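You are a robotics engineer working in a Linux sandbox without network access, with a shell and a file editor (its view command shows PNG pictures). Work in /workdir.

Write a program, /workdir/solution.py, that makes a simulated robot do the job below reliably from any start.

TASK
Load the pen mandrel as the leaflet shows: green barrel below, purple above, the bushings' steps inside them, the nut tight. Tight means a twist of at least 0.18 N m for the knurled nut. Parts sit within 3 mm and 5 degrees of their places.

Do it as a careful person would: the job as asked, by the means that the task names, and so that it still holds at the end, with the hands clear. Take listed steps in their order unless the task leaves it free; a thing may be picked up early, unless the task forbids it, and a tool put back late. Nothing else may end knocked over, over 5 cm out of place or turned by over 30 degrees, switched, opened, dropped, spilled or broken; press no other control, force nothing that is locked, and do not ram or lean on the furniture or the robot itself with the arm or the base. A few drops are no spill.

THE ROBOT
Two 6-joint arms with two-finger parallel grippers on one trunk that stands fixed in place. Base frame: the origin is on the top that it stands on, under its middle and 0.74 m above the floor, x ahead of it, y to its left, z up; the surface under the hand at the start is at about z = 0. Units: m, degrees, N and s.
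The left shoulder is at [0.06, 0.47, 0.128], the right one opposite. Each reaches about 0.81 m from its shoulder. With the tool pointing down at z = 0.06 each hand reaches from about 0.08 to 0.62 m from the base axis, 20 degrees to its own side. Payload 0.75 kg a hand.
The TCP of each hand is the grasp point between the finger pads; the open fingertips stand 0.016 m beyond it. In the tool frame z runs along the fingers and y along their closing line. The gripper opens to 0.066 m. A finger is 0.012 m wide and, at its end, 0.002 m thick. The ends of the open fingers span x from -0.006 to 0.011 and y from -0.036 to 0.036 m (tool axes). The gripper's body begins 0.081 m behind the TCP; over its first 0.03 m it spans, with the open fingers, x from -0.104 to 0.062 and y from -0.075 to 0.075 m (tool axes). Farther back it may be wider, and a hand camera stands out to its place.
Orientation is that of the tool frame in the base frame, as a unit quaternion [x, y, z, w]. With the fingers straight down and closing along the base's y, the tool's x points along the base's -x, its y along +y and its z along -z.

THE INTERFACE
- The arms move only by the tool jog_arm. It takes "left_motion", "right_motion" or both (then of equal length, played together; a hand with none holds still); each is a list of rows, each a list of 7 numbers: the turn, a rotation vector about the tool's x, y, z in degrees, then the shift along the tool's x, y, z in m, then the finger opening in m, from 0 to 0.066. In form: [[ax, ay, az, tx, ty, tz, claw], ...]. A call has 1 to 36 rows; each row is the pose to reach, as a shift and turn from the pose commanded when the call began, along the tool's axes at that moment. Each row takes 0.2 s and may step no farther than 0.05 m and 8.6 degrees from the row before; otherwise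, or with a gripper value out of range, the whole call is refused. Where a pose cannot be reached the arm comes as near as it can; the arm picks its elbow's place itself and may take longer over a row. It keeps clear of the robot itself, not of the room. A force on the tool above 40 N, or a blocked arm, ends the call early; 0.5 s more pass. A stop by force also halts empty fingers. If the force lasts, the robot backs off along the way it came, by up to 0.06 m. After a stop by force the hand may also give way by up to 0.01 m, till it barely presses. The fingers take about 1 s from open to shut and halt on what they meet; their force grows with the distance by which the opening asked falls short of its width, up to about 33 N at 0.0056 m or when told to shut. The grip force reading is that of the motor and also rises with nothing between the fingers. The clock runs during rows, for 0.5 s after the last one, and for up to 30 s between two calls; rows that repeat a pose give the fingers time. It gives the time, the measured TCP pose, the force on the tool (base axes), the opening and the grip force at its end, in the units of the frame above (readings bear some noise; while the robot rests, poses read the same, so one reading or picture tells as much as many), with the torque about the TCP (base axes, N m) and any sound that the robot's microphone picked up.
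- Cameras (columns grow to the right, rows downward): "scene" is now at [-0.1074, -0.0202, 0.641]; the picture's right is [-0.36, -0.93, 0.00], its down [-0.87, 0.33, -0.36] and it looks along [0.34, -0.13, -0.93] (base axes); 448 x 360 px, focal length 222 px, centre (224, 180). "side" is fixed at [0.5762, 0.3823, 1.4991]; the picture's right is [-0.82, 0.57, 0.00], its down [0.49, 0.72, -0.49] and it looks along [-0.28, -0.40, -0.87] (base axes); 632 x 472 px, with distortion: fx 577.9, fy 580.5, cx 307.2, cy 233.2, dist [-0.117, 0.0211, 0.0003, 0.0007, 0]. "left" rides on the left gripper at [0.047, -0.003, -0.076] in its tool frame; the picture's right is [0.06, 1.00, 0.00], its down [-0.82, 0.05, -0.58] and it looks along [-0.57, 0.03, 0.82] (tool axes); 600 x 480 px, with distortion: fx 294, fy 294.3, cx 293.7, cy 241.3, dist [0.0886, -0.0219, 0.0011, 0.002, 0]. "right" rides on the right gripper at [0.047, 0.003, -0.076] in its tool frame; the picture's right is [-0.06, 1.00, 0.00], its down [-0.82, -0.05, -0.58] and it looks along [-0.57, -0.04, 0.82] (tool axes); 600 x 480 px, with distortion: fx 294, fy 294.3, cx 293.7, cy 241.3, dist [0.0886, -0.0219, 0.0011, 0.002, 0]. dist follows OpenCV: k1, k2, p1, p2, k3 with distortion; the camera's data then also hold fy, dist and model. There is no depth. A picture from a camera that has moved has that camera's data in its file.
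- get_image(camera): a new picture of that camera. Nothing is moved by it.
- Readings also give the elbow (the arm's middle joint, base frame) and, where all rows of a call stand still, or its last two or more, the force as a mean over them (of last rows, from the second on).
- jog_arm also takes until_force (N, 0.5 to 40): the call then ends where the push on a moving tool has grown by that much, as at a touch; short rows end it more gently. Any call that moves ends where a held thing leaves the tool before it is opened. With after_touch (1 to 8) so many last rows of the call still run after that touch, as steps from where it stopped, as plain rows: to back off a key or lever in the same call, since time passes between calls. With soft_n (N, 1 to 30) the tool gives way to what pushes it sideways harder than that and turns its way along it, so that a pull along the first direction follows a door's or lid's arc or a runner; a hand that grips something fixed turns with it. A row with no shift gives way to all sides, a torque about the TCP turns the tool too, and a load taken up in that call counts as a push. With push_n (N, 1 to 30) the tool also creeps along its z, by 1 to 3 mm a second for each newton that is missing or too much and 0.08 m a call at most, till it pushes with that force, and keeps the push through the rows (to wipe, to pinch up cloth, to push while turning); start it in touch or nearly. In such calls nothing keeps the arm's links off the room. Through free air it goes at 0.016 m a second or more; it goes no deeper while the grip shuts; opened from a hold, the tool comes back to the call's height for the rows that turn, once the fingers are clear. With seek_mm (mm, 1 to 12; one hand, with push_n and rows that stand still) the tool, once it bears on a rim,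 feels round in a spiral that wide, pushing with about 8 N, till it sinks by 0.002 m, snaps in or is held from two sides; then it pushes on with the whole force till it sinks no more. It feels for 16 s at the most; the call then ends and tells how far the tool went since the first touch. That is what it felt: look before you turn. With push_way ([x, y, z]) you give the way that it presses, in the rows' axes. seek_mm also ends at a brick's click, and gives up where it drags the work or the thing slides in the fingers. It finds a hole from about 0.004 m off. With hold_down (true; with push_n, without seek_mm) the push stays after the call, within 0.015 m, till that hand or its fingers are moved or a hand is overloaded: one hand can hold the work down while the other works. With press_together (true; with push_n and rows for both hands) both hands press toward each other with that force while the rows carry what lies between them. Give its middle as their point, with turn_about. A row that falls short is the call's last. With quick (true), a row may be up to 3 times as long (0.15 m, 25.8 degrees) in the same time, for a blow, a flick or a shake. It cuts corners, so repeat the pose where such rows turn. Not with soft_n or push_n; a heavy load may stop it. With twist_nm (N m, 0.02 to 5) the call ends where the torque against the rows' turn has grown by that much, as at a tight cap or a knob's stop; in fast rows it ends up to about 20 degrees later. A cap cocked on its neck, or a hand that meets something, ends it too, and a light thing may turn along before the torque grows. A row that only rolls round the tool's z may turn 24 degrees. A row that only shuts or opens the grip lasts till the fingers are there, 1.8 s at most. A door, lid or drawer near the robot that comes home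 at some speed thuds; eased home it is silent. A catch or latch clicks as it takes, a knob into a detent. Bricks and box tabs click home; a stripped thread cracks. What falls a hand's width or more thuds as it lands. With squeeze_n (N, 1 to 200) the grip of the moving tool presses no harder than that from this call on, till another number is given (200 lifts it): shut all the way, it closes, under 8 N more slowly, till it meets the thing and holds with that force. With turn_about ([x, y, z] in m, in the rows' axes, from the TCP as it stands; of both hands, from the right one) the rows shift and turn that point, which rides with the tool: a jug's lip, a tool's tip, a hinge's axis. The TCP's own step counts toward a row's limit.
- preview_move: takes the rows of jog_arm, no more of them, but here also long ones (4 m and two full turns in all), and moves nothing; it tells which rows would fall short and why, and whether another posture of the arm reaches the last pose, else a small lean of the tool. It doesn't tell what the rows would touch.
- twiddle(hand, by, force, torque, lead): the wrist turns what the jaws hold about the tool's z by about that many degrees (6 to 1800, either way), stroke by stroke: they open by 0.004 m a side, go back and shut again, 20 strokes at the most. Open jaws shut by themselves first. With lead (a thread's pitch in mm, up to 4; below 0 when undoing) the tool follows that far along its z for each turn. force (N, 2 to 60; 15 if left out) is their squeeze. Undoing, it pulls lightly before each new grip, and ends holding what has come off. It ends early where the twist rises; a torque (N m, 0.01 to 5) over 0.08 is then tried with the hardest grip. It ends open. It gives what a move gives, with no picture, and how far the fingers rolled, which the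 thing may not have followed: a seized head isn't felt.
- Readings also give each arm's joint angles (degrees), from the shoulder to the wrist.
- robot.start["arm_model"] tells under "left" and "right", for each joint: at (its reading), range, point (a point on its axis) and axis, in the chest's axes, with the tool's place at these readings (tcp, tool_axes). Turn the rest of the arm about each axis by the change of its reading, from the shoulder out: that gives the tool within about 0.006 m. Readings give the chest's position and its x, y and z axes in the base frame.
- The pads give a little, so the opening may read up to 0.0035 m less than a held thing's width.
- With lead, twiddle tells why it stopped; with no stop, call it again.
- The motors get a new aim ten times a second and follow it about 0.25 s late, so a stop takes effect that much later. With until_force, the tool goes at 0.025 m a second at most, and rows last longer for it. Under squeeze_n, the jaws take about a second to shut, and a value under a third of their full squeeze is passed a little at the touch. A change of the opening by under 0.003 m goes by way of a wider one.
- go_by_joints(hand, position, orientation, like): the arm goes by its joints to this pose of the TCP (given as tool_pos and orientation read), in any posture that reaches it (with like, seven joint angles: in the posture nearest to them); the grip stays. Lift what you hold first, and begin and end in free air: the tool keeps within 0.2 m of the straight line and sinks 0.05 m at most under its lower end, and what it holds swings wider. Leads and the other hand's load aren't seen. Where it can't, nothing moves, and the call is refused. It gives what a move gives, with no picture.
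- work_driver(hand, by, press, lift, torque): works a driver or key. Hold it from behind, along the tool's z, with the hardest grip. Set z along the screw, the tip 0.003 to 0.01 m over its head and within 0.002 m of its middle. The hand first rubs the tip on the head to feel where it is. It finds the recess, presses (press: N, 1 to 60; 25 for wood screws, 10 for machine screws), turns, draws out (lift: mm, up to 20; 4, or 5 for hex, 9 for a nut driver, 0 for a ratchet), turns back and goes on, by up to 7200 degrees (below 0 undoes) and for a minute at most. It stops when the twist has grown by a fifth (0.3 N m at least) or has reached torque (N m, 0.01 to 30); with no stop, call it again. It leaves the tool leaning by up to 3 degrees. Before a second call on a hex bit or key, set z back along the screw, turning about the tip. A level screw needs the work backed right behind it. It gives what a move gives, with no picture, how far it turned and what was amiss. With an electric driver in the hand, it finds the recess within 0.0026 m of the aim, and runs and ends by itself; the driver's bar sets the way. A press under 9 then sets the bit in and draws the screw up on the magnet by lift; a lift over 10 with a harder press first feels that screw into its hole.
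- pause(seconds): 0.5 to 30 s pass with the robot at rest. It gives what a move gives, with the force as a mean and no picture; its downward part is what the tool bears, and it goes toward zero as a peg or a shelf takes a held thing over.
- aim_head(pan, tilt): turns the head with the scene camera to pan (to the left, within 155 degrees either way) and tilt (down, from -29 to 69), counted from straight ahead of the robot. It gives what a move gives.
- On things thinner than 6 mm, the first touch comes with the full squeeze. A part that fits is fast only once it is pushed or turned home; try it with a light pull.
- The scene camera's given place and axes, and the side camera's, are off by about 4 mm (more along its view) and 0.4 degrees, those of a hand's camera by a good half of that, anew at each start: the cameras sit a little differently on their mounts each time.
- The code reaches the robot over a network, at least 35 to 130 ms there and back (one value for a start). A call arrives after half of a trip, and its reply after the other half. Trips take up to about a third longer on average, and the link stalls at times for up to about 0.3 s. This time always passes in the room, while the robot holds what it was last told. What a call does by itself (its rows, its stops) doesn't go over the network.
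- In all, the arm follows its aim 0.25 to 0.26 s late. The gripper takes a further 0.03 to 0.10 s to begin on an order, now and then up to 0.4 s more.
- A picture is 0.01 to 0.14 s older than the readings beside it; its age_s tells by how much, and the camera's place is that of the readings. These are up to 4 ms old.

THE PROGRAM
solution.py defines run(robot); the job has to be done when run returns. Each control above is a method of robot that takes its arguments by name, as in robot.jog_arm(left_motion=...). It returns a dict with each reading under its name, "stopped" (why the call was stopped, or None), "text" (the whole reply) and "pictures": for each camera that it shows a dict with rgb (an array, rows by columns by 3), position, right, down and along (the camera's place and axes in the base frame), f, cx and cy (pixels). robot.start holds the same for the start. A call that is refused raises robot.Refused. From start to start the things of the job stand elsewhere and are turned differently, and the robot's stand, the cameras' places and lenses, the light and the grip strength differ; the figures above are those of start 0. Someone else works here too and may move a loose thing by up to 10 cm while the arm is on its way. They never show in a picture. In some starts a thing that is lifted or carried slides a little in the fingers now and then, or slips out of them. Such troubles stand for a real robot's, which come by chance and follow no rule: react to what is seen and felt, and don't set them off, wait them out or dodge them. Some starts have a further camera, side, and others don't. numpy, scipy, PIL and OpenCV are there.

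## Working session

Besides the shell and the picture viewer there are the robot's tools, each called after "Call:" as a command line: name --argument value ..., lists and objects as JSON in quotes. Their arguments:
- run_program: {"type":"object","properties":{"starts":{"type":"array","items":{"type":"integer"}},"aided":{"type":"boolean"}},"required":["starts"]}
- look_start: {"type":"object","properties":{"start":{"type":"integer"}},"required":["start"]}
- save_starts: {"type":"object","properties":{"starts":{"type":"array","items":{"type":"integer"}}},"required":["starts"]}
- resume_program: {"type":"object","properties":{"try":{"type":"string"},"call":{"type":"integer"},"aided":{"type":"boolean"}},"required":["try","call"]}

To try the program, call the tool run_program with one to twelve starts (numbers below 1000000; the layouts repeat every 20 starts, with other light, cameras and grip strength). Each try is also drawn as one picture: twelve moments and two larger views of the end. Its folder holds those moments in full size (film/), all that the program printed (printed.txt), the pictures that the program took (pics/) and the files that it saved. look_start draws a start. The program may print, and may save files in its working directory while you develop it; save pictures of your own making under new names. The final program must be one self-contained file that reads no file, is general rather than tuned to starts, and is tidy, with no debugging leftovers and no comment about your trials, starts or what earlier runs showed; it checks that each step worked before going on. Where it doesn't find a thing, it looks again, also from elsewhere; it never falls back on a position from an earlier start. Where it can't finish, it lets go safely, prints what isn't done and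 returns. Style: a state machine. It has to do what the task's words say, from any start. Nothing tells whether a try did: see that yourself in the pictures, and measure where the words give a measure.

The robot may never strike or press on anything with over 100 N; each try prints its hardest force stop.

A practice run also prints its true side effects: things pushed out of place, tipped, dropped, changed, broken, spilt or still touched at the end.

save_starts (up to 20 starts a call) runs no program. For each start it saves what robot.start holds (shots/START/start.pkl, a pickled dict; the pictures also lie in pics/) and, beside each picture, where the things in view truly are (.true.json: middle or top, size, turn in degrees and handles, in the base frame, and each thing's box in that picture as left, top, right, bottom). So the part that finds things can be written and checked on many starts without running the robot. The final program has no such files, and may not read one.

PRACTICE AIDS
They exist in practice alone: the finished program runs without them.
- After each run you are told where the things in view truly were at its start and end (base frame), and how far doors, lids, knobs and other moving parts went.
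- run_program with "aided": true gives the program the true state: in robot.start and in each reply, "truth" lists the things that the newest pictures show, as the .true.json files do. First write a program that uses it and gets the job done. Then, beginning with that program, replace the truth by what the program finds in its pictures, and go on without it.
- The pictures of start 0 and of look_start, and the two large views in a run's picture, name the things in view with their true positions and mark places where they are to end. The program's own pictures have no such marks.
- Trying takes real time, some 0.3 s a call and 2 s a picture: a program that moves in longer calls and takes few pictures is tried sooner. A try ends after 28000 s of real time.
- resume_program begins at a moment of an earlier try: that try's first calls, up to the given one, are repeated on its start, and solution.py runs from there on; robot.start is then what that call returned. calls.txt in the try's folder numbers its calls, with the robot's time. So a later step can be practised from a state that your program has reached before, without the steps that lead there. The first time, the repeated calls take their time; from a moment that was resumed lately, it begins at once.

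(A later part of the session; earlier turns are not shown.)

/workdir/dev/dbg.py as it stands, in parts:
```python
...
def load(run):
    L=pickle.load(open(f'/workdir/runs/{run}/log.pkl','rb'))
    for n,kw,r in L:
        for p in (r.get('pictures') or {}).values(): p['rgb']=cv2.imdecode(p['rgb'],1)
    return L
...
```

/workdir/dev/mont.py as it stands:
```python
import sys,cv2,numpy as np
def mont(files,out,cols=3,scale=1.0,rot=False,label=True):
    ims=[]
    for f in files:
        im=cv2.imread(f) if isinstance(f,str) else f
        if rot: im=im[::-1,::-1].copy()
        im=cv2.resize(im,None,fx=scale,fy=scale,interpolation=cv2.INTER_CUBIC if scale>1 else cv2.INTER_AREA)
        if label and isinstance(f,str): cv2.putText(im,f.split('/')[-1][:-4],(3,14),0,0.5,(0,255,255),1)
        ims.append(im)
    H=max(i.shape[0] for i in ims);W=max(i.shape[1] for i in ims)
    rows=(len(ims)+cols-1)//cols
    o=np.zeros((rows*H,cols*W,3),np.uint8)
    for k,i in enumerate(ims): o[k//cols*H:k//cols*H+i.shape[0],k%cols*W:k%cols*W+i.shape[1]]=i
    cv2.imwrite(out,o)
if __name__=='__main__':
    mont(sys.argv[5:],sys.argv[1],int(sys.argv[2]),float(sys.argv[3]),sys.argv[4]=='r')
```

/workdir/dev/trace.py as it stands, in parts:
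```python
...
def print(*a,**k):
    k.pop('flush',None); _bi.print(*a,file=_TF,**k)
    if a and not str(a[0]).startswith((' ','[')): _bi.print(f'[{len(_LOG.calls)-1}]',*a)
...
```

```bash
cd /workdir; cat src/f_parts.py; sed -n 1,200p src/g_job.py
```

```text
# ---------------------------------------------------------------- the parts

@dataclass(eq=False)
class Sighting:
    """A loose part: for each kind that it might be, how well that fits and where it then stands."""
    merit: dict
    solid: dict

    @property
    def likeliest(self):
        return self.solid[max(self.merit, key=self.merit.get)]


def outline(kind, solid, eye, others=()):
    """The visible edges of a loose part; a step that it stands on is taken to be in its socket."""
    edges = solid.edges(eye, others)
    if kind.socketed and solid.axis[2] > 0.9:
        edges = edges[(edges[:, :3] - solid.foot) @ solid.axis > STEP - 0.1 * MM]
    return edges


def tint(picture, kind, solid):
    """The share of the part's patch in the picture that has the part's colour."""
    across = unit(np.cross(solid.axis, picture.eye - solid.foot))
    points = np.array([solid.foot + solid.axis * solid.body.length * height + across * solid.body.radius * side
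                       for height in np.linspace(0.4, 1, 7) for side in np.linspace(-0.8, 0.8, 7)])
    pixels = picture.project(points)
    pixels = np.round(pixels[picture.shows(pixels)]).astype(int)
    values = (plane[pixels[:, 1], pixels[:, 0]] for plane in (picture.red, picture.blue, picture.light))
    return COLOURS[kind.colour](*values).sum() / max(len(pixels), 20)


def in_view(picture, solid):
    return picture.shows(picture.project(np.array([solid.foot, solid.middle, solid.top]))).sum() >= 2


def quality(picture, edges):
    return (picture.support(edges) + picture.agreement(edges)) / 2


def shifts_along(*directions):
    return np.hstack([np.zeros((len(directions), 3)), directions])


def turns_about(*rotvecs):
    return np.hstack([np.radians(rotvecs), np.zeros((len(rotvecs), 3))])


def refine(picture, edges, centre, ways, start=None):
    """The twist about centre that lays edges on the picture's: a sum of the given ways, each of its likely size."""
    x = np.zeros(len(ways)) if start is None else start
    for reach in (3, 2, 1.5):
        matches = picture.match(moved(edges, x @ ways, centre), reach)
        x = least_squares(lambda x: np.append(tamed(picture.misfit(moved(edges, x @ ways, centre), matches), 0.6), x),
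                          x, ftol=1e-4).x
    return x @ ways


def locate(picture, kind, solid, reach):
    """The part where the picture shows it, within reach of where it is expected, and how well it fits."""
    pitch = 1 / picture.scale(solid.middle)
    for span, width in ((reach, max(1.0, reach / pitch / 20)), (3 * pitch, 1.0)):
        shifts = grid(span, width * pitch)
        merit = picture.support(shifted(outline(kind, solid, picture.eye), shifts), width)
        solid = Solid(solid.body, solid.foot + [*shifts[merit.argmax()], 0], solid.axis)
    ways = shifts_along(*np.diag([3, 3, 0.7]) * MM)
    solid = solid.moved(refine(picture, outline(kind, solid, picture.eye), solid.middle, ways), solid.middle)
    return solid, quality(picture, outline(kind, solid, picture.eye))


def locate_held(picture, solid, axes, pads):
    """The part that is held at pads by a tool with these axes, which may have slid or tipped, and how well it fits."""
    across, closing, along = axes.T

    def fit(solid, give):
        ways = np.vstack([shifts_along(across * 2 * MM, closing * 0.6 * MM, along * give * MM),
                          turns_about(closing * 2 * give, across * 0.5)])
        for spread in (1.0, 0.25):
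            steps = spread * np.linspace(-2.5, 2.5, 15)
            trials = np.stack(np.meshgrid(steps, [0], steps, steps, [0]), axis=-1).reshape(-1, 5)
            merit = picture.support(moved(solid.edges(picture.eye)[::2], trials @ ways, pads), 1 + 1.5 * spread)
            best = (merit * np.exp(-0.01 * (trials ** 2).sum(axis=1))).argmax()
            solid = solid.moved(trials[best] @ ways, pads)
        solid = solid.moved(refine(picture, solid.edges(picture.eye), pads, ways), pads)
        return solid, quality(picture, solid.edges(picture.eye))

    as_gripped, slid = fit(solid, 0.3), fit(solid, 3)
    return slid if slid[1] > as_gripped[1] + 0.05 else as_gripped


def standing(kind, point, scene):
    return Solid(kind.body, at_height(point, scene.ground(point) + 2 * MM * kind.socketed))


def guesses(pictures, scene, kinds):
    """A kind and a place for each small patch that has a part's colour and lies on the board or near it."""
    found = []
    for picture in pictures:
        for colour, test in COLOURS.items():
            mask = ndimage.binary_closing(test(picture.red, picture.blue, picture.light), iterations=2)
            for pixel, area in picture.blobs(ndimage.binary_opening(mask), 10):
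                for kind in (kind for kind in kinds if kind.colour == colour):
                    point = picture.on_plane(pixel, BOARD_TOP + 0.7 * kind.body.length)
                    if point is None or not scene.surrounds(point):
                        continue
                    known = any(other is kind and apart(solid.foot, point) < 5 * MM for other, solid in found)
                    if not known and 20 < area / (picture.scale(point) * MM) ** 2 < 2500:
                        found.append((kind, standing(kind, point, scene)))
    return found


def weigh(pictures, kind, solid, others):
    """How well the nearest pictures together support a guess, and the place near it where they do."""
    shifts, votes, weights = grid(9 * MM, 0.75 * MM), [], []
    side = round(len(shifts) ** 0.5)
    pictures = [picture for picture in pictures if in_view(picture, solid)]
    pictures = sorted(pictures, key=lambda picture: np.linalg.norm(picture.eye - solid.foot))[:4]
    for picture in pictures:
        edges = outline(kind, solid, picture.eye, others)
        if len(edges) > 20:
            merit = picture.support(shifted(edges[::len(edges) // 100 + 1], shifts)).reshape(side, side)
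            votes.append(0.4 * merit + 0.6 * ndimage.maximum_filter(merit, 3))
            weights.append(picture.scale(solid.middle))
    if not votes:
        return 0.0, solid
    merit = np.average(votes, axis=0, weights=weights).ravel()
    solid = Solid(solid.body, solid.foot + [*shifts[merit.argmax()], 0], solid.axis)
    colour = np.mean([tint(picture, kind, solid) for picture in pictures])
    return merit.max() * min(1.0, 0.5 + colour / 0.5) * (1.0 if len(votes) > 1 else 0.8), solid


def find_parts(pictures, scene, kinds):
    """The loose parts of these kinds that the pictures show."""
    rated = [(*weigh(pictures, kind, solid, scene.stand()), kind) for kind, solid in guesses(pictures, scene, kinds)]
    found = []
    for merit, solid, kind in sorted(rated, key=lambda item: -item[0]):
        same = [part for part in found if apart(part.likeliest.foot, solid.foot) < 14 * MM]
        if same:
            same[0].merit.setdefault(kind, merit)
            same[0].solid.setdefault(kind, solid)
        elif merit > 0.47:
            found.append(Sighting({kind: merit}, {kind: solid}))
    return found


def assign(sightings, wanted):
    """Shares the sightings out among the wanted kinds so that they fit best together: (kind, sighting) pairs."""
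    merit = np.array([[part.merit.get(kind, 0.0) for part in sightings] for kind in wanted])
    return [(wanted[row], sightings[column]) for row, column in zip(*linear_sum_assignment(merit, maximize=True))
            if merit[row, column] > 0.4]


# ---------------------------------------------------------------- the job

OVER_TIP = 0.038        # how high fingers and parts pass over the rod's tip
UPRIGHT_DEPTH = 0.075   # how far below the tip the upright hand may go
LEAN = 47               # the lean at which the hand passes beside the rod
LEANING_DEPTH = 0.119   # how far below the tip the leaning hand may go
PADS = np.array([3, 0, 7]) * MM
OPEN = 0.045
FULL_GRIP, LIGHT_GRIP = 200, 4
NUT_TORQUE = 0.26
PATIENCE = 5            # how many troubles one part may give


def raised(pose, by):
    return pose[0] + by * UP, pose[1]


class Job:
    """The state machine. Each state is a method that returns the next one."""

    def __init__(self, robot):
        self.robot, self.arm = robot, Arm(robot)
        self.scene = None
        self.loose = []         # the parts that are still on the board
        self.loaded = 0         # how many parts are on their seats
        self.part = None        # the loose part that is wanted next
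        self.hold = None        # the tool's axes for taking it, and the point of the pads that is to meet it
        self.tip = None         # the rod's tip, as the hand camera last showed it from above
        self.stuck = 0.0        # how far the last part is above its seat
        self.troubles = [0] * (len(ORDER) + 1)

    # What is known

    @property
    def kind(self):
        return ORDER[self.loaded]

    @property
    def yaw(self):
        """The hand's heading at the rod."""
        return self.arm.outward(self.scene.foot)

    def stack(self, count):
        """The first parts, each on its seat."""
        solids, top = [], self.scene.stand()[1].top
        for kind in ORDER[:count]:
            solids.append(Solid(kind.body, top - kind.sunk * UP))
            top = solids[-1].top
        return solids

    def held(self):
        return self.arm.held.out_of(*self.arm.pose)

    def held_lean(self):
        """The hand's lean at which the held part is upright."""
        along, _, down = self.arm.held.axis
        return np.degrees(np.arctan2(-along, -down))

    def is_threaded(self):
        foot = self.held().foot
        return apart(foot, self.scene.foot) < 8 * MM and foot[2] < self.scene.tip[2] - 3 * MM

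    def clearance(self, pose, but=None):
        """The gap between the hand at this pose and the things on the board."""
        solids = [*self.scene.stand()[1:], *self.stack(self.loaded),
                  *(part.likeliest for part in self.loose if part is not but)]
        balls = [[*(solid.foot + solid.axis * height), solid.body.radius] for solid in solids
                 for height in np.arange(solid.body.length - 5 * MM, 0, -8 * MM)]
        balls += [[*(self.scene.foot + heading(yaw) * (DISC.radius - 0.011) + 0.011 * UP), 0.011]
                  for yaw in range(0, 360, 10)]
        return self.arm.gap(pose, np.array(balls))

    def is_free(self, pose):
        return not self.arm.held and all(self.clearance(step) > 0.025 for step in self.arm.path([pose], 0.02))

    # Moving

    def route(self, pose):
        """The poses that lead up, over the rod's tip and down to this one."""
        arm = self.arm
        hanging = max(arm.held.foot[2] if arm.held else 0.0, 0.016)
        height = self.scene.tip[2] + OVER_TIP + hanging
        ends = []
        for position, axes in (arm.pose, pose):
            out = position - arm.shoulder
            over = arm.shoulder + heading(bearing(out)) * np.clip(np.hypot(*out[:2]), 0.17, 0.4)
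            clear = position + (over - position) * [0.3, 0.3, 0]
            ends.append([(at_height(position, max(position[2], 0.05)), axes),
                         (at_height(clear, max(position[2], 0.12)), axes), (at_height(over, height), axes)])
        return [*ends[0], *reversed(ends[1]), pose]

    def go(self, pose, direct=False):
        if not self.arm.move(*([pose] if direct else self.route(pose))):
            raise Trouble("the hand did not get where it was sent")

    def over_rod(self, turn_by=0, back=0.0):
        yaw = self.yaw + turn_by
        hanging = max(self.arm.held.foot[2] if self.arm.held else 0.0, 0.016)
        return self.scene.tip + (OVER_TIP + hanging) * UP - heading(yaw) * back, tool_axes(yaw)

    def beside_rod(self, height=0.16):
        return at_height(self.scene.foot - heading(self.yaw) * 0.05, height), tool_axes(self.yaw, LEAN)

    def carrying(self, foot, lean=None):
        """The pose that holds the part's foot at this point; the part is upright unless a lean is given."""
        axes = tool_axes(self.yaw, self.held_lean() if lean is None else lean)
        return foot - axes @ self.arm.held.foot, axes

    def down_to(self, foot):
        """Lowers the held part till its foot is at this point or it bears on something. Gives what is left."""
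        for _ in range(2):
            if self.arm.move(self.carrying(foot), pace=0.005, until_force=18):
                break
        return self.held().foot[2] - foot[2]

    def feel_in(self, spread):
        """Rubs the held part round on what it bears on, till it sinks in."""
        self.arm.stay(2, push_n=8, seek_mm=spread, push_way=(-UP @ self.arm.axes).tolist())
        self.arm.lag = np.zeros(6)

    def lean_to(self, lean):
        """Swings the hand about the held part, which stays on the rod and turns between the pads."""
        arm, held = self.arm, self.arm.held
        grip = (PADS - held.foot) @ held.axis
        pads, centre = held.foot + grip * held.axis, self.tip - 0.05 * UP
        self.down_to(centre - grip * UP)
        arm.stay(3, squeeze_n=LIGHT_GRIP)
        slack = np.degrees(2 * (held.body.bore - SHAFT.radius) / held.body.length) * np.sign(lean - self.held_lean())
        leans = np.linspace(self.held_lean(), lean + slack, int(abs(lean - self.held_lean()) / 3) + 3)
        for part in np.array_split([*leans[1:], lean + slack / 2, lean], 3):
            if not arm.follow([(centre - tool_axes(self.yaw, to) @ pads, tool_axes(self.yaw, to)) for to in part]):
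                raise Trouble("the hand could not lean over")
        arm.stay(3, squeeze_n=FULL_GRIP)
        axes = tool_axes(self.yaw, lean)
        arm.held = Solid(held.body, centre - grip * UP).into(centre - axes @ pads, axes)

    def let_go(self):
        """Opens the fingers and takes the hand off the rod."""
        arm = self.arm
        arm.held = None
        arm.grip(OPEN)
        if angle(arm.axes[:, 2], -UP) > LEAN - 10:
            self.go(self.beside_rod(arm.position[2] + 0.015), direct=True)
        else:
            self.go((at_height(arm.position, self.over_rod()[0][2]), arm.axes), direct=True)

    # Looking

    def look(self):
        picture = self.arm.picture()
        picture.balance(self.scene.board_points())
        return picture

    def board_views(self):
        """Poses from which the hand camera looks across the board, two on either side of the mandrel."""
        scene = self.scene
        across = scene.yaw + 90 * np.sign((scene.board - self.arm.shoulder) @ heading(scene.yaw + 90))
        for along in (0.19, 0.12, -0.12, -0.19):
            point = scene.board + heading(across + 90) * along - heading(across) * 0.005
            yield at_height(point, 0.17), tool_axes(across)

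    def tour(self, poses):
        """Pictures from those of the poses that can be reached."""
        if not self.arm.held:
            self.arm.claw = self.arm.WIDE
        for pose in poses:
            if self.clearance(pose) > 0.01 and self.arm.in_reach(*self.route(pose)):
                self.go(pose, direct=self.is_free(pose))
                yield self.look()

    def sight_rod(self, picture, hidden_by=()):
        """Lays the stand and what is on it over the picture. Gives the twist about the tip that this takes."""
        scene, stack = self.scene, self.stack(self.loaded)
        others = [*stack, *hidden_by]
        stand = scene.stand_edges(picture.eye, others)
        edges = np.vstack([stand, *(part.edges(picture.eye, [*others, scene.stand()[2]])[::3] for part in stack)])
        ways = np.vstack([shifts_along(*np.diag([2, 2, 0.7]) * MM), turns_about(*np.diag([0.5, 0.5, 0.01]))])
        start = climb(lambda trials, width: picture.support(moved(edges, trials @ ways, scene.tip), width),
                      np.full(6, 1.2), (4, 3, 2.5, 2, 1.5, 1.2, 1))
        by = refine(picture, edges, scene.tip, ways, start)
        if max(picture.agreement(moved(rows, by, scene.tip)) for rows in (stand, edges)) < 0.45:
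            raise Moved("the mandrel is not where it was")
        return by

    def view_stack(self):
        """A picture of the mandrel from the side, with its camera placed by the stand."""
        self.go(self.beside_rod(), direct=angle(self.arm.axes[:, 2], self.beside_rod()[1][:, 2]) < 10)
        picture = self.look()
        by = self.sight_rod(picture)
        back = turn(-by[:3])
        picture.eye = self.scene.tip + back @ (picture.eye - self.scene.tip - by[3:])
        picture.axes = back @ picture.axes
        return picture

    def rise(self, picture, index):
        """How far a part sits above its seat; None if it isn't on the rod."""
        solid = self.stack(index + 1)[-1]
        edges = solid.edges(picture.eye, [self.scene.stand()[2]])
```

```bash
cd /workdir; sed -n 200,470p src/g_job.py; cat dev/build.py dev/trace.py dev/logwrap.py
```

```text
        edges = solid.edges(picture.eye, [self.scene.stand()[2]])
        edges = edges[edges[:, 2] > solid.foot[2] + ORDER[index].sunk * ORDER[index].socketed - 0.1 * MM]
        play = solid.body.bore - SHAFT.radius
        trials = np.array([[*(heading(self.yaw + 90)[:2] * side), lift] for side in np.linspace(-play, play, 9)
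                           for lift in np.arange(-4, 16, 0.25) * MM])
        level = np.abs(edges[:, 5]) < 0.5
        merit = sum(picture.support(shifted(edges[which], trials)) for which in (level, ~level)) / 2
        return trials[merit.argmax(), 2] if merit.max() > 0.35 else None

    # The states that find things

    def find_mandrel(self):
        """Finds the board and the stand with the head's camera."""
        for head in (None, (-40, 65), (-70, 60), (0, 60), (-30, 45), (30, 60)):
            if head:
                self.robot.aim_head(pan=head[0], tilt=head[1])
            scene = find_scene(Picture(self.robot.get_image(camera="scene")["pictures"]["scene"]))
            if scene:
                self.scene = scene
                return self.survey
        raise Moved("the mandrel is not to be seen")

    def survey(self):
        """Corrects the arm's readings against pictures of the stand and the board, and finds the parts in them."""
        arm, pictures = self.arm, []
        fingers = arm.held or arm.find_fingers(arm.picture())
        for picture in self.tour([self.over_rod(), self.over_rod(80), self.over_rod(-70, 0.02), self.beside_rod(),
                                  *self.board_views()]):
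            if not fingers:
                fingers = arm.find_fingers(arm.picture())
                arm.place(picture, arm.errors)
            pictures.append(picture)
            doubt = 2 if len(pictures) == 1 else 1
            align(picture, self.scene.edges, doubt * np.repeat([np.radians(1.5), 4 * MM], 3))
            self.scene = calibrate(arm, self.scene, pictures)
        fits = [picture.agreement(self.scene.edges(picture.eye)) for picture in pictures]
        if not fingers or len(fits) < 3 or np.median(fits) < 0.55:
            raise Moved("the pictures do not agree with the arm's readings")
        self.tip = self.scene.tip
        self.loose = find_parts(pictures, self.scene, set(ORDER[self.loaded:]))
        return self.carry if arm.held else self.take_stock if any(self.troubles) else self.choose

    def search(self):
        """Looks over the board anew for the parts that are still loose."""
        pictures = list(self.tour([self.over_rod(-70, 0.02), self.over_rod(80), *self.board_views()]))
        self.loose = find_parts(pictures, self.scene, set(ORDER[self.loaded:]))
        return self.choose

    def pick_out(self):
        parts = [part for kind, part in assign(self.loose, ORDER[self.loaded:]) if kind is self.kind]
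        if not parts:
            raise Trouble(f"the {self.kind.name} is not to be seen")
        return min(parts, key=lambda part: apart(part.likeliest.foot, self.arm.shoulder))

    def choose(self):
        self.part = self.pick_out()
        return self.approach

    # The states that fetch a part

    def grasp(self, lift=0.0):
        solid, (axes, pads) = self.part.solid[self.kind], self.hold
        away = UP + 0.08 * heading(self.arm.outward(solid.foot))
        return solid.foot + solid.axis * self.kind.grip + lift * away - axes @ pads, axes

    def choose_hold(self):
        """Finds a hold that is in reach, and as upright, as full and as clear of everything as may be."""
        outward = self.arm.outward(self.part.solid[self.kind].foot)
        holds = [(swing, lean, 0) for swing in range(-90, 91, 10) for lean in (0, -8, -16)]
        holds += [(swing, lean, edge) for swing in range(-9, 10, 3) for lean in (0, -16) for edge in (0, 2, 3.5, 5)]
        options = []
        for swing, lean, edge in dict.fromkeys(holds):
            pads = PADS * [self.kind is not NUT, 1, 1] + [edge * MM, 0, 0]
            self.hold = tool_axes(outward + swing, lean), pads
            gap = min(self.clearance(self.grasp(lift), self.part) for lift in (0, 0.05, 0.12))
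            if gap > 4 * MM:
                options.append((abs(swing) / 8 + abs(lean) / 4 + edge + max(0.0, 0.015 - gap) / MM, self.hold))
        for _, self.hold in sorted(options, key=lambda option: option[0]):
            position, axes = self.grasp()
            if self.arm.in_reach(*self.route((position - heading(outward) * MM, axes))):
                return
        raise Trouble(f"the {self.kind.name} is out of reach")

    def approach(self):
        """Goes over the part and makes sure of it from close by."""
        part = self.part
        self.arm.claw = OPEN
        self.choose_hold()
        self.go(self.grasp(0.05))
        picture = self.look()
        close = {kind: locate(picture, kind, solid, 9 * MM) for kind, solid in part.solid.items()}
        if max(merit for _, merit in close.values()) < 0.45:
            raise Trouble(f"the {self.kind.name} is not where it was")
        for kind, (solid, merit) in close.items():
            part.solid[kind], part.merit[kind] = solid, (2 * part.merit[kind] + merit) / 3
        return self.pick_up if self.pick_out() is part else self.choose

    def pick_up(self):
        arm, part, kind = self.arm, self.part, self.kind
        arm.move(self.grasp(0.02), self.grasp(6 * MM), pace=0.012)
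        part.solid[kind], merit = locate(self.look(), kind, part.solid[kind], 5 * MM)
        if merit < 0.4:
            raise Trouble(f"the {kind.name} is not where it was")
        arm.settle(self.grasp(), within=1 * MM)
        arm.grip(0.0, squeeze_n=FULL_GRIP)
        if abs(arm.opening + 0.5 * MM - 2 * kind.body.radius) > 3.5 * MM:
            raise Trouble(f"the {kind.name} is not between the fingers")
        arm.held = part.solid[kind].into(*arm.pose)
        arm.held.foot[1] = arm.held.axis[1] = 0
        self.loose.remove(part)
        arm.move(raised(arm.pose, 0.02), pace=0.005)
        return self.carry

    def carry(self):
        """Takes the part over the rod, and measures there where both of them are."""
        arm = self.arm
        self.go(self.carrying(self.scene.tip + OVER_TIP * UP, max(self.held_lean(), 0)))
        picture = self.look()
        solid, merit = locate_held(picture, self.held(), arm.axes, arm.position + arm.axes @ PADS)
        if merit < 0.4:
            raise Trouble(f"the {self.kind.name} is not to be seen in the fingers")
        arm.held = solid.into(*arm.pose)
        self.tip = self.scene.tip + self.sight_rod(picture, [solid])[3:] * [1, 1, 0]
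        return self.screw if self.kind is NUT else self.thread

    # The states that load it

    def set_on_tip(self, depth):
        """Lowers the held part over the rod's tip by depth. Tells whether it went that far."""
        over = self.carrying(self.tip + 4 * MM * UP)
        self.arm.move(raised(over, 0.015), over, pace=0.012)
        self.arm.settle(over)
        return self.down_to(self.tip - depth * UP) < 3.5 * MM

    def thread(self):
        """Slips the part over the rod's tip."""
        if not self.set_on_tip(7 * MM):
            self.feel_in(4)
        if not self.is_threaded():
            raise Trouble(f"the {self.kind.name} does not go on the rod")
        return self.lower

    def lower(self):
        """Slides the part down to its seat, or as near to it as the hand may go, and lets go."""
        arm = self.arm
        seat = at_height(self.tip, self.stack(self.loaded + 1)[-1].foot[2])
        depth = UPRIGHT_DEPTH
        if self.carrying(seat)[0][2] < self.tip[2] - depth - 0.01:
            self.lean_to(LEAN)
            depth = LEANING_DEPTH
        short = max(0.0, self.tip[2] - depth - self.carrying(seat)[0][2])
        if self.kind in (GREEN, PURPLE):
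            self.down_to(seat + (STEP + 4 * MM) * UP)
            arm.settle(self.carrying(seat + (STEP + 4 * MM) * UP), within=0.5 * MM)
        if self.down_to(seat + (short + 1 * MM) * UP) > 2.8 * MM and self.kind.sunk:
            self.feel_in(3)
        self.let_go()
        return self.check

    def check(self):
        """Looks from the side whether the part has reached its seat."""
        rise = self.rise(self.view_stack(), self.loaded)
        if rise is None:
            raise Trouble(f"the {self.kind.name} is not on the rod")
        if rise > 2.5 * MM:
            self.stuck = rise
            return self.reseat
        self.loaded += 1
        return self.choose if self.loaded < len(ORDER) else self.finish

    def reseat(self):
        """Takes hold of a part that has caught on a rim, and works it down."""
        arm = self.arm
        self.troubles[self.loaded] += 1
        if self.troubles[self.loaded] > PATIENCE or self.kind is NUT:
            raise Trouble(f"the {self.kind.name} does not go down to its seat")
        solid = self.stack(self.loaded + 1)[-1]
        solid.foot = at_height(self.tip, solid.foot[2] + self.stuck)
        axes = tool_axes(self.yaw, LEAN)
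        pose = solid.middle - axes @ PADS, axes
        self.go((pose[0] - heading(self.yaw) * 0.035, axes), direct=True)
        arm.move(pose, pace=0.01)
        arm.settle(pose)
        arm.grip(0.0, squeeze_n=FULL_GRIP)
        arm.held = solid.into(*pose)
        self.feel_in(3)
        self.let_go()
        return self.check

    def screw(self):
        """Sets the nut on the thread and turns it till it is tight."""
        arm = self.arm
        if not self.set_on_tip(3 * MM):
            self.feel_in(3)
        start = self.carrying(self.tip - 1 * MM * UP)
        travel = self.tip[2] - 1 * MM - self.stack(len(ORDER))[-1].foot[2]
        arm.held, rolled = None, 0.0
        for _ in range(10):
            arm.call(self.robot.twiddle, hand="right", by=1800, force=15, torque=NUT_TORQUE, lead=THREAD_PITCH)
            arm.claw, arm.lag = OPEN, np.zeros(6)
            if arm.reply["stopped"]:
                break
            rolled += arm.reply["fingers rolled"]
            arm.settle((start[0] - min(rolled / 360 * THREAD_PITCH * MM, travel) * UP, arm.axes))
        self.let_go()
        return self.check

    def finish(self):
        self.go(self.over_rod(0, 0.1))
        return None

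    # The states that deal with troubles

    def after(self, trouble):
        """The state that follows a trouble."""
        print(trouble)
        self.troubles[self.loaded] += 1
        if self.troubles[self.loaded] > PATIENCE:
            return self.give_up if self.troubles[self.loaded] < PATIENCE + 3 else None
        if isinstance(trouble, Lost):
            self.arm.held = None
        return self.back_off if isinstance(trouble, Moved) else self.recover

    def get_clear(self):
        """Lets go of a part that is on the rod, and lifts the hand."""
        arm = self.arm
        if not arm.held or self.is_threaded():
            arm.held = None
            arm.grip(OPEN)
        if self.scene:
            arm.move(*self.route(arm.pose)[:3], pace=0.02)

    def recover(self):
        self.get_clear()
        return self.carry if self.arm.held else self.take_stock

    def back_off(self):
        """Takes the arm out of the head's view, to find the mandrel anew."""
        self.get_clear()
        self.arm.move((at_height(self.arm.shoulder + heading(0) * 0.3, 0.32), tool_axes(0)))
        return self.find_mandrel

    def take_stock(self):
        """Looks whether the part that was wanted last is on the rod."""
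        if self.loaded == len(ORDER):
            return self.finish
        return self.search if self.rise(self.view_stack(), self.loaded) is None else self.check

    def give_up(self):
        self.get_clear()
        print("not loaded:", ", ".join(kind.name for kind in ORDER[self.loaded:]))
        return None


def run(robot):
    job = Job(robot)
    state = job.find_mandrel
    while state:
        try:
            state = state()
        except (Trouble, robot.Refused) as trouble:
            state = job.after(trouble)
import sys,glob
src=''.join(open(f).read() for f in sorted(glob.glob('/workdir/src/*.py')))
mode=sys.argv[1] if len(sys.argv)>1 else 'dev'
if mode!='final':
    src+=open('/workdir/dev/logwrap.py').read()+open('/workdir/dev/trace.py').read()
    if mode!='dev': src+=f"\n_RESUME=('/workdir/runs/{mode}/log.pkl',{int(sys.argv[2])})\n"
open('/workdir/solution.py','w').write(src)
compile(src,'solution.py','exec'); print(len(src.splitlines()),'lines')


# ---- dev tracing
import time as _time, functools as _ft
np.set_printoptions(precision=4, suppress=True, linewidth=200)
_N=[0]
import builtins as _bi
_TF=open('trace.txt','w',buffering=1)
def print(*a,**k):
    k.pop('flush',None); _bi.print(*a,file=_TF,**k)
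    if a and not str(a[0]).startswith((' ','[')): _bi.print(f'[{len(_LOG.calls)-1}]',*a)
def _ov(name,pic,sets,around=None,half=110,sc=2):
    im=cv2.resize((255*(pic.rgb[...,::-1]/255.)**.75).astype(np.uint8),None,fx=sc,fy=sc,interpolation=cv2.INTER_CUBIC)
    for edges,col in zip(sets,[(0,0,255),(0,255,255),(255,255,0)]):
        uv=pic.project(edges[:,:3]); ok=pic.shows(uv)
        for u in (uv[ok]+.5)*sc-.5: cv2.circle(im,(int(round(u[0]*16)),int(round(u[1]*16))),13,col,-1,cv2.LINE_AA,4)
    if around is not None:
        c=(np.clip(pic.project(around),half,pic.size-half)*sc).astype(int); h=half*sc
        im=im[c[1]-h:c[1]+h,c[0]-h:c[0]+h]
    im=im[::-1,::-1].copy(); _N[0]+=1
    cv2.putText(im,f'{_N[0]} c{len(_LOG.calls)-1} {name}',(3,16),0,.55,(255,255,255),2)
    cv2.imwrite(f'ov{_N[0]:03d}_{name.split()[0]}.jpg',im,[1,92])
def _wrap(owner,name,after,before=None):
    f=owner[name] if isinstance(owner,dict) else getattr(owner,name,None)
    if f is None: return
    @_ft.wraps(f)
    def g(*a,**k):
        if before: before(*a,**k)
        r=f(*a,**k)
        if after: after(r,*a,**k)
        return r
    if isinstance(owner,dict): owner[name]=g
    else: setattr(owner,name,g)
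def _truth(job):
    for n,kw,r in reversed(_LOG.calls):
        if r.get('truth'):
            st=[t for t in r['truth'] if t['name']=='mandrel stand']
            if not st: return
            c=np.array(st[0]['centre'])
            o=[f"{t['name']} {((np.array(t['centre'])-c)[:2]*1e3).round().tolist()} z{t.get('foot_top_z')} t{t.get('tilt')}" for t in r['truth'] if np.linalg.norm((np.array(t['centre'])-c)[:2])<.03 and 'board' not in t['name'] and 'stand' not in t['name']]
            print('      truth:',c[:2],'yaw',st[0]['yaw'],'; '.join(o)); return
def _state(name):
    def before(job,*a,**k):
        print(f"[{len(_LOG.calls)-1}] t={getattr(job.arm,'reply',{}).get('time')} {name}", ORDER[job.loaded].name if job.loaded<8 else '',flush=True)
    _wrap(Job,name,None,before)
for _n in 'find_mandrel survey search choose approach pick_up carry thread lower check reseat screw finish lean_to feel_in back_off take_stock get_clear let_go refind recover give_up put_down lay_aside confirm tighten'.split(): _state(_n)
def _call(r,arm,control,**k):
    rep=arm.reply
    x=[a for a in rep['text'].split('\n') if not a.startswith(('time','left_','right_','chest','head','right joints','left joints'))]
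    opts={a:b for a,b in k.items() if a not in('right_motion','push_way')}
    if x or opts or not r: print(f'   [{len(_LOG.calls)-1}]',opts,'p',arm.position,'f',arm.force,'w',arm.opening,x or '')
_wrap(Arm,'call',_call)
_wrap(Arm,'settle',lambda r,arm,pose,**k: print('      settle',r,(twist(*arm.pose,*pose)*([57.3]*3+[1e3]*3)).round(1)))
def _loc(r,pic,kind,solid,reach):
    print(f'      locate {kind.name} {r[1]:.2f} by',((r[0].foot-solid.foot)*1e3).round(1))
    if r[1]>.5 or reach<.006: _ov(f'loc {kind.name} {r[1]:.2f}',pic,[outline(kind,r[0],pic.eye)],r[0].middle)
_wrap(globals(),'locate',_loc)
def _held(r,pic,solid,axes,pads):
    print(f'      held {r[1]:.2f} foot by',((r[0].foot-solid.foot)@axes*1e3).round(1),'axis',np.degrees(solid.axis@axes)[:2].round(1),'->',np.degrees(r[0].axis@axes)[:2].round(1))
    _ov(f'held {r[1]:.2f}',pic,[r[0].edges(pic.eye)],r[0].middle)
_wrap(globals(),'locate_held',_held)
def _rod(by,job,pic,hidden_by=()):
    e=moved(job.scene.stand_edges(pic.eye,[*job.stack(job.loaded),*hidden_by]),by,job.scene.tip)
    print('      rod',(by*([57.3]*3+[1e3]*3)).round(1),'agr %.2f'%pic.agreement(e)); _truth(job)
    if hidden_by: _ov('rod',pic,[e],job.scene.tip)
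_wrap(Job,'sight_rod',_rod)
def _rise(r,job,pic,i):
    print('      rise',ORDER[i].name,None if r is None else round(r*1e3,1))
    so=job.stack(i+1)[-1]
    if i==job.loaded: _ov('rise',pic,[shifted(so.edges(pic.eye),[0,0,r or 0]),job.scene.stand_edges(pic.eye,job.stack(i+1))],so.middle)
_wrap(Job,'rise',_rise)
def _found(r,pics,scene,kinds):
    print('      scene',scene)
    for p in r: print('      ',p.likeliest.foot,{k.name:round(float(m),2) for k,m in p.merit.items()})
_wrap(globals(),'find_parts',_found)
_wrap(globals(),'calibrate',lambda sc,arm,s0,pics: print('      cal',np.round([p.agreement(sc.edges(p.eye)) for p in pics],2),np.degrees(arm.errors[:5]).round(1)))
_wrap(Job,'down_to',lambda r,job,foot,**k: print('      down_to %.4f left %.1f'%(foot[2],r*1e3)))
def _hold(r,job):
    A=job.arm; R,pads=job.hold; f=job.part.solid[job.kind].foot
    print('      hold swing %.0f lean %.0f edge %.1f'%(bearing(-R[:,0])-A.outward(f),np.degrees(np.arcsin(-R[2,0])),pads[0]*1e3-3))
_wrap(Job,'choose_hold',_hold)
def _grip(r,A,claw,**k):
    if claw==0: print('      r_read %.4f'%apart(A.reading[1]+A.reading[2]@PADS,A.shoulder),np.degrees(A.reading[0]).round(1))
_wrap(Arm,'grip',_grip)


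# ---- dev logging
import pickle as _pickle
class _Log:
    def __init__(s, robot, replay=None):
        s._r = robot; s.Refused = robot.Refused; s.start = robot.start; s.calls = []; s.replay = replay or []
        if replay: s.start = replay.pop(0)[2]
        s.calls.append(('start', {}, s._pack(s.start)))
    @staticmethod
    def _pack(r):
        r = dict(r)
        if r.get('pictures'):
            r['pictures'] = {c: dict(p, rgb=cv2.imencode('.png', p['rgb'])[1]) for c, p in r['pictures'].items() if c in ('right', 'scene')}
        return r
    def __getattr__(s, name):
        def call(**kw):
            if s.replay:
                n, _, r = s.replay.pop(0)
                assert n == name, (n, name)
            else:
                try: r = getattr(s._r, name)(**kw)
                except s.Refused as e:
                    s.calls.append((name, kw, dict(refused=str(e)))); raise
            s.calls.append((name, kw, s._pack(r)))
            if 'refused' in r: raise s.Refused(r['refused'])
            return r
        return call
def _load(path):
    L = _pickle.load(open(path, 'rb'))
    for n, kw, r in L:
        for p in (r.get('pictures') or {}).values(): p['rgb'] = cv2.imdecode(p['rgb'], 1)
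    return L
_run = run
_LOG = None
def run(robot):
    global _LOG
    _LOG = _Log(robot, _load(_RESUME[0])[:_RESUME[1] + 1] if _RESUME else None)
    try: _run(_LOG)
    finally: _pickle.dump(_LOG.calls, open('log.pkl', 'wb'))
_RESUME = None
```

```bash
cd /workdir; ls runs/014_start26 | grep -v '^ov' ; cat runs/014_start26/calls.txt | tail -5 | cut -c1-300; ls runs/009_start1 | grep -v '^ov'; cat dev/dbg.py dev/calls.py; python - <<'E'
import pickle
L=pickle.load(open('/workdir/runs/014_start26/log.pkl','rb'))
for n,k,r in L[-3:]:
    print(n,{a:b for a,b in r.items() if a not in('pictures','truth')})
for n,k,r in L[::-1]:
    if r.get('truth'):
        for t in r['truth']: print(t)
        break
E
```

```text
calls.txt
film
film.png
log.pkl
pics
printed.txt
solution.py
trace.txt
268 365.4 s get_image
269 366.9 s jog_arm
270 367.0 s get_image
271 368.5 s jog_arm
272 369.5 s jog_arm
calls.txt
film
film.png
log.pkl
pics
printed.txt
solution.py
import sys,glob,pickle
sys.path.insert(0,'/workdir/dev')
src=''.join(open(f).read() for f in sorted(glob.glob('/workdir/src/*.py')))
exec(compile(src,'src','exec'),globals())
from mont import mont
np.set_printoptions(precision=4, suppress=True, linewidth=200)
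def overlay(pic,edges,sc=1,around=None,half=60,col=(0,0,255),im=None,flip=True):
    if im is None:
        im=cv2.resize((255*(pic.rgb[...,::-1]/255.)**.75).astype(np.uint8),None,fx=sc,fy=sc,interpolation=cv2.INTER_CUBIC)
    uv=pic.project(edges[:,:3]); ok=pic.shows(uv)
    for u in (uv[ok]+.5)*sc-.5: cv2.circle(im,(int(round(u[0]*16)),int(round(u[1]*16))),10 if sc<2 else 16,col,-1,cv2.LINE_AA,4)
    if around is not None:
        c=(np.clip(pic.project(around),half,pic.size-half)*sc).astype(int); h=half*sc
        im=im[c[1]-h:c[1]+h,c[0]-h:c[0]+h]
    return im[::-1,::-1].copy() if flip else im
def load(run):
    L=pickle.load(open(f'/workdir/runs/{run}/log.pkl','rb'))
    for n,kw,r in L:
        for p in (r.get('pictures') or {}).values(): p['rgb']=cv2.imdecode(p['rgb'],1)
    return L
def scatter(x,y,c=None,W=300,H=240,title=''):
    im=np.full((H,W,3),255,np.uint8); x=np.asarray(x);y=np.asarray(y); mx=abs(x).max()*1.1+1e-9; my=abs(y).max()*1.1+1e-9
    cv2.line(im,(0,H//2),(W,H//2),(200,)*3); cv2.line(im,(W//2,0),(W//2,H),(200,)*3); cv2.rectangle(im,(0,0),(W-1,H-1),(0,0,0))
    for i in range(len(x)):
        k=0 if c is None else float(np.clip(c[i],-1,1))
        cv2.circle(im,(int(W/2*(1+x[i]/mx)),int(H/2*(1-y[i]/my))),3,(int(255*max(-k,0)),int(200*(1-abs(k))),int(255*max(k,0))),-1,cv2.LINE_AA)
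    cv2.putText(im,f'{title} x{mx:.2f} y{my:.2f}',(3,14),0,.45,(0,0,0)); return im
class Fake: pass
def pictures_of(run):
    L=load(run); r=Fake(); r.start=L[0][2]; A=Arm(r); A.find_fingers(A.picture(r.start['pictures']['right'])); P=[]
    for k,(n,kw,rep) in enumerate(L):
        if 'right_tool_pos' in rep: A.read(rep)
        if n=='get_image' and 'right' in rep['pictures']: P.append(A.picture(rep['pictures']['right'])); P[-1].call=k; P[-1].opening=A.opening
    return L,A,P
def survey_of(run):
    out,b,y,f=pickle.load(open(f'/workdir/runs/{run}/survey.pkl','rb')); sc=Scene(b,y,f); P=[]
    for d in out:
        p=Picture(dict(rgb=d['rgb'],position=d['eye'],right=d['axes'][:,0],down=d['axes'][:,1],along=d['axes'][:,2],f=d['focal'][0],fy=d['focal'][1],cx=d['centre'][0],cy=d['centre'][1],dist=d['dist']))
        p.blocked=d['blocked']; p.balance(sc.board_points()); P.append(p)
    return P,sc
def topic(d):
    p=Picture(dict(rgb=d['rgb'],position=d['eye'],right=d['axes'][:,0],down=d['axes'][:,1],along=d['axes'][:,2],f=d['focal'][0],fy=d['focal'][1],cx=d['centre'][0],cy=d['centre'][1],dist=d['dist']))
    p.blocked=d['blocked']; return p
from dbg import *
L=load(sys.argv[1])
for k in range(int(sys.argv[2]),min(len(L),int(sys.argv[3]))):
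    n,kw,r=L[k]
    x=[a for a in r.get('text','').split('\n') if not a.startswith(('time','left_','right_','chest','head','right joints','left joints'))]
    print(k,n,len(kw.get('right_motion',[])),{a:b for a,b in kw.items() if a!='right_motion'},r.get('time',''),r.get('right_tool_pos',''),r.get('right_joint angles',''),r.get('right_ft_force',''),r.get('right_ft_torque',''),x if n!='get_image' else '')
get_image {'stopped': None, 'text': 'taken', 'taken': ''}
jog_arm {'stopped': None, 'text': "time: 368.5\nleft_tool_pos: [0.3952, 0.4693, 0.2027]\nleft_orientation: [-0.001, 1.0, -0.001, -0.006]\nleft_ft_force: [-0.3, -0.8, 0.5]\nleft_mean force: [-0.01, 0.03, 0.23]\nleft_ft_torque: [0.03, -0.01, -0.02]\nleft_opening: 0.0661\nleft_grasp_force: 0.2\nleft_joint angles: [0.0, -3.9, 0.0, 99.4, 0.1, 85.2, 0.1]\nleft_elbow: [0.0999, 0.4721, 0.4313]\nright_tool_pos: [0.1997, -0.223, 0.2466]\nright_orientation: [0.934, -0.357, 0.025, -0.014]\nright_ft_force: [0.5, -0.1, -0.8]\nright_mean force: [0.51, 0.11, -0.8]\nright_ft_torque: [0.0, 0.01, -0.02]\nright_opening: 0.0453\nright_grasp_force: 0.0\nright_joint angles: [62.4, -15.5, 0.0, 103.0, -2.6, 90.6, -75.9]\nright_elbow: [0.0493, -0.4899, 0.4334]\nright joints allow a turn about the tool's z of: [250.0, -100.0]\nchest position: [0.0, -0.0001, 0.128]\nchest axes: [[1.0, 0.0, 0.0], [0.0, 1.0, 0.0], [0.0, 0.0, 1.0]]\nhead pan, tilt: [-24.1, 67.0]", 'time': 368.5, 'left_tool_pos': [0.3952, 0.4693, 0.2027], 'left_orientation': [-0.001, 1.0, -0.001, -0.006], 'left_ft_force': [-0.3, -0.8, 0.5], 'left_mean force': [-0.01, 0.03, 0.23], 'left_ft_torque': [0.03, -0.01, -0.02], 'left_opening': 0.0661, 'left_grasp_force': 0.2, 'left_joint angles': [0.0, -3.9, 0.0, 99.4, 0.1, 85.2, 0.1], 'left_elbow': [0.0999, 0.4721, 0.4313], 'right_tool_pos':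 [0.1997, -0.223, 0.2466], 'right_orientation': [0.934, -0.357, 0.025, -0.014], 'right_ft_force': [0.5, -0.1, -0.8], 'right_mean force': [0.51, 0.11, -0.8], 'right_ft_torque': [0.0, 0.01, -0.02], 'right_opening': 0.0453, 'right_grasp_force': 0.0, 'right_joint angles': [62.4, -15.5, 0.0, 103.0, -2.6, 90.6, -75.9], 'right_elbow': [0.0493, -0.4899, 0.4334], "right joints allow a turn about the tool's z of": [250.0, -100.0], 'chest position': [0.0, -0.0001, 0.128], 'chest axes': [[1.0, 0.0, 0.0], [0.0, 1.0, 0.0], [0.0, 0.0, 1.0]], 'head pan, tilt': [-24.1, 67.0]}
jog_arm {'stopped': None, 'text': "time: 369.5\nleft_tool_pos: [0.3952, 0.4693, 0.2027]\nleft_orientation: [-0.001, 1.0, -0.001, -0.006]\nleft_ft_force: [-0.3, -0.3, 1.7]\nleft_ft_torque: [-0.01, 0.0, -0.02]\nleft_opening: 0.0661\nleft_grasp_force: 0.0\nleft_joint angles: [0.0, -3.9, 0.0, 99.4, 0.1, 85.2, 0.1]\nleft_elbow: [0.0999, 0.4721, 0.4313]\nright_tool_pos: [0.2005, -0.2212, 0.2872]\nright_orientation: [0.933, -0.359, 0.024, -0.014]\nright_ft_force: [-2.1, -4.2, -4.6]\nright_ft_torque: [0.18, -0.06, 0.02]\nright_opening: 0.0453\nright_grasp_force: 0.1\nright_joint angles: [62.4, -14.3, 0.0, 94.1, -2.6, 98.3, -76.0]\nright_elbow: [0.0507, -0.4854, 0.4303]\nright joints allow a turn about the tool's z of: [250.0, -100.0]\nchest position: [0.0, -0.0001, 0.128]\nchest axes: [[1.0, 0.0, 0.0], [0.0, 1.0, 0.0], [0.0, 0.0, 1.0]]\nhead pan, tilt: [-24.1, 67.0]", 'time': 369.5, 'left_tool_pos': [0.3952, 0.4693, 0.2027], 'left_orientation': [-0.001, 1.0, -0.001, -0.006], 'left_ft_force': [-0.3, -0.3, 1.7], 'left_ft_torque': [-0.01, 0.0, -0.02], 'left_opening': 0.0661, 'left_grasp_force': 0.0, 'left_joint angles': [0.0, -3.9, 0.0, 99.4, 0.1, 85.2, 0.1], 'left_elbow': [0.0999, 0.4721, 0.4313], 'right_tool_pos': [0.2005, -0.2212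, 0.2872], 'right_orientation': [0.933, -0.359, 0.024, -0.014], 'right_ft_force': [-2.1, -4.2, -4.6], 'right_ft_torque': [0.18, -0.06, 0.02], 'right_opening': 0.0453, 'right_grasp_force': 0.1, 'right_joint angles': [62.4, -14.3, 0.0, 94.1, -2.6, 98.3, -76.0], 'right_elbow': [0.0507, -0.4854, 0.4303], "right joints allow a turn about the tool's z of": [250.0, -100.0], 'chest position': [0.0, -0.0001, 0.128], 'chest axes': [[1.0, 0.0, 0.0], [0.0, 1.0, 0.0], [0.0, 0.0, 1.0]], 'head pan, tilt': [-24.1, 67.0]}
{'name': 'black spacer', 'centre': [0.165, -0.12, 0.024], 'size': [0.019, 0.018, 0.02], 'yaw': 90.0, 'tilt': 0, 'foot_top_z': [0.014, 0.034]}
{'name': 'green pen barrel', 'centre': [0.235, -0.37, 0.041], 'size': [0.021, 0.02, 0.054], 'yaw': 90.0, 'tilt': 0, 'foot_top_z': [0.014, 0.068]}
{'name': 'purple pen barrel', 'centre': [0.235, -0.09, 0.036], 'size': [0.021, 0.02, 0.044], 'yaw': 90.0, 'tilt': 0, 'foot_top_z': [0.014, 0.058]}
{'name': 'end bushing', 'centre': [0.165, -0.06, 0.027], 'size': [0.016, 0.015, 0.021], 'yaw': 90.0, 'tilt': 180, 'foot_top_z': [0.016, 0.037]}
{'name': 'black spacer', 'centre': [0.165, -0.34, 0.024], 'size': [0.019, 0.018, 0.02], 'yaw': 90.0, 'tilt': 0, 'foot_top_z': [0.014, 0.034]}
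{'name': 'knurled nut', 'centre': [0.198, -0.231, 0.239], 'size': [0.028, 0.027, 0.018], 'yaw': 36.0, 'tilt': 0, 'foot_top_z': [0.23, 0.248]}
{'name': 'mandrel stand', 'centre': [0.198, -0.231, 0.126], 'size': [0.12, 0.12, 0.221], 'yaw': -95.0, 'tilt': 0, 'foot_top_z': [0.016, 0.237]}
{'name': 'mandrel parts board', 'centre': [0.2, -0.23, 0.013], 'size': [0.56, 0.16, 0.025], 'yaw': -90.0, 'tilt': 0, 'foot_top_z': [0.0, 0.025]}
{'name': 'blue t-shirt', 'centre': [0.342, 0.233, 0.031], 'corners': [[0.242, 0.283, 0.004], [0.393, 0.114, 0.01], [0.442, 0.187, 0.002], [0.272, 0.329, 0.007]], 'top_z': 0.109}
{'name': 'mandrel leaflet', 'centre': [0.436, -0.315, 0.133], 'size': [0.42, 0.193, 0.265], 'yaw': -97.0, 'tilt': 0, 'foot_top_z': [0.0, 0.265]}
{'name': 'folded green t-shirt', 'centre': [0.095, 0.195, 0.031], 'size': [0.189, 0.229, 0.021], 'yaw': -89.0, 'tilt': 0, 'foot_top_z': [0.021, 0.042]}
{'name': 'folded green t-shirt', 'centre': [0.105, 0.199, 0.01], 'size': [0.189, 0.229, 0.021], 'yaw': -91.0, 'tilt': 0, 'foot_top_z': [-0.002, 0.022]}
```

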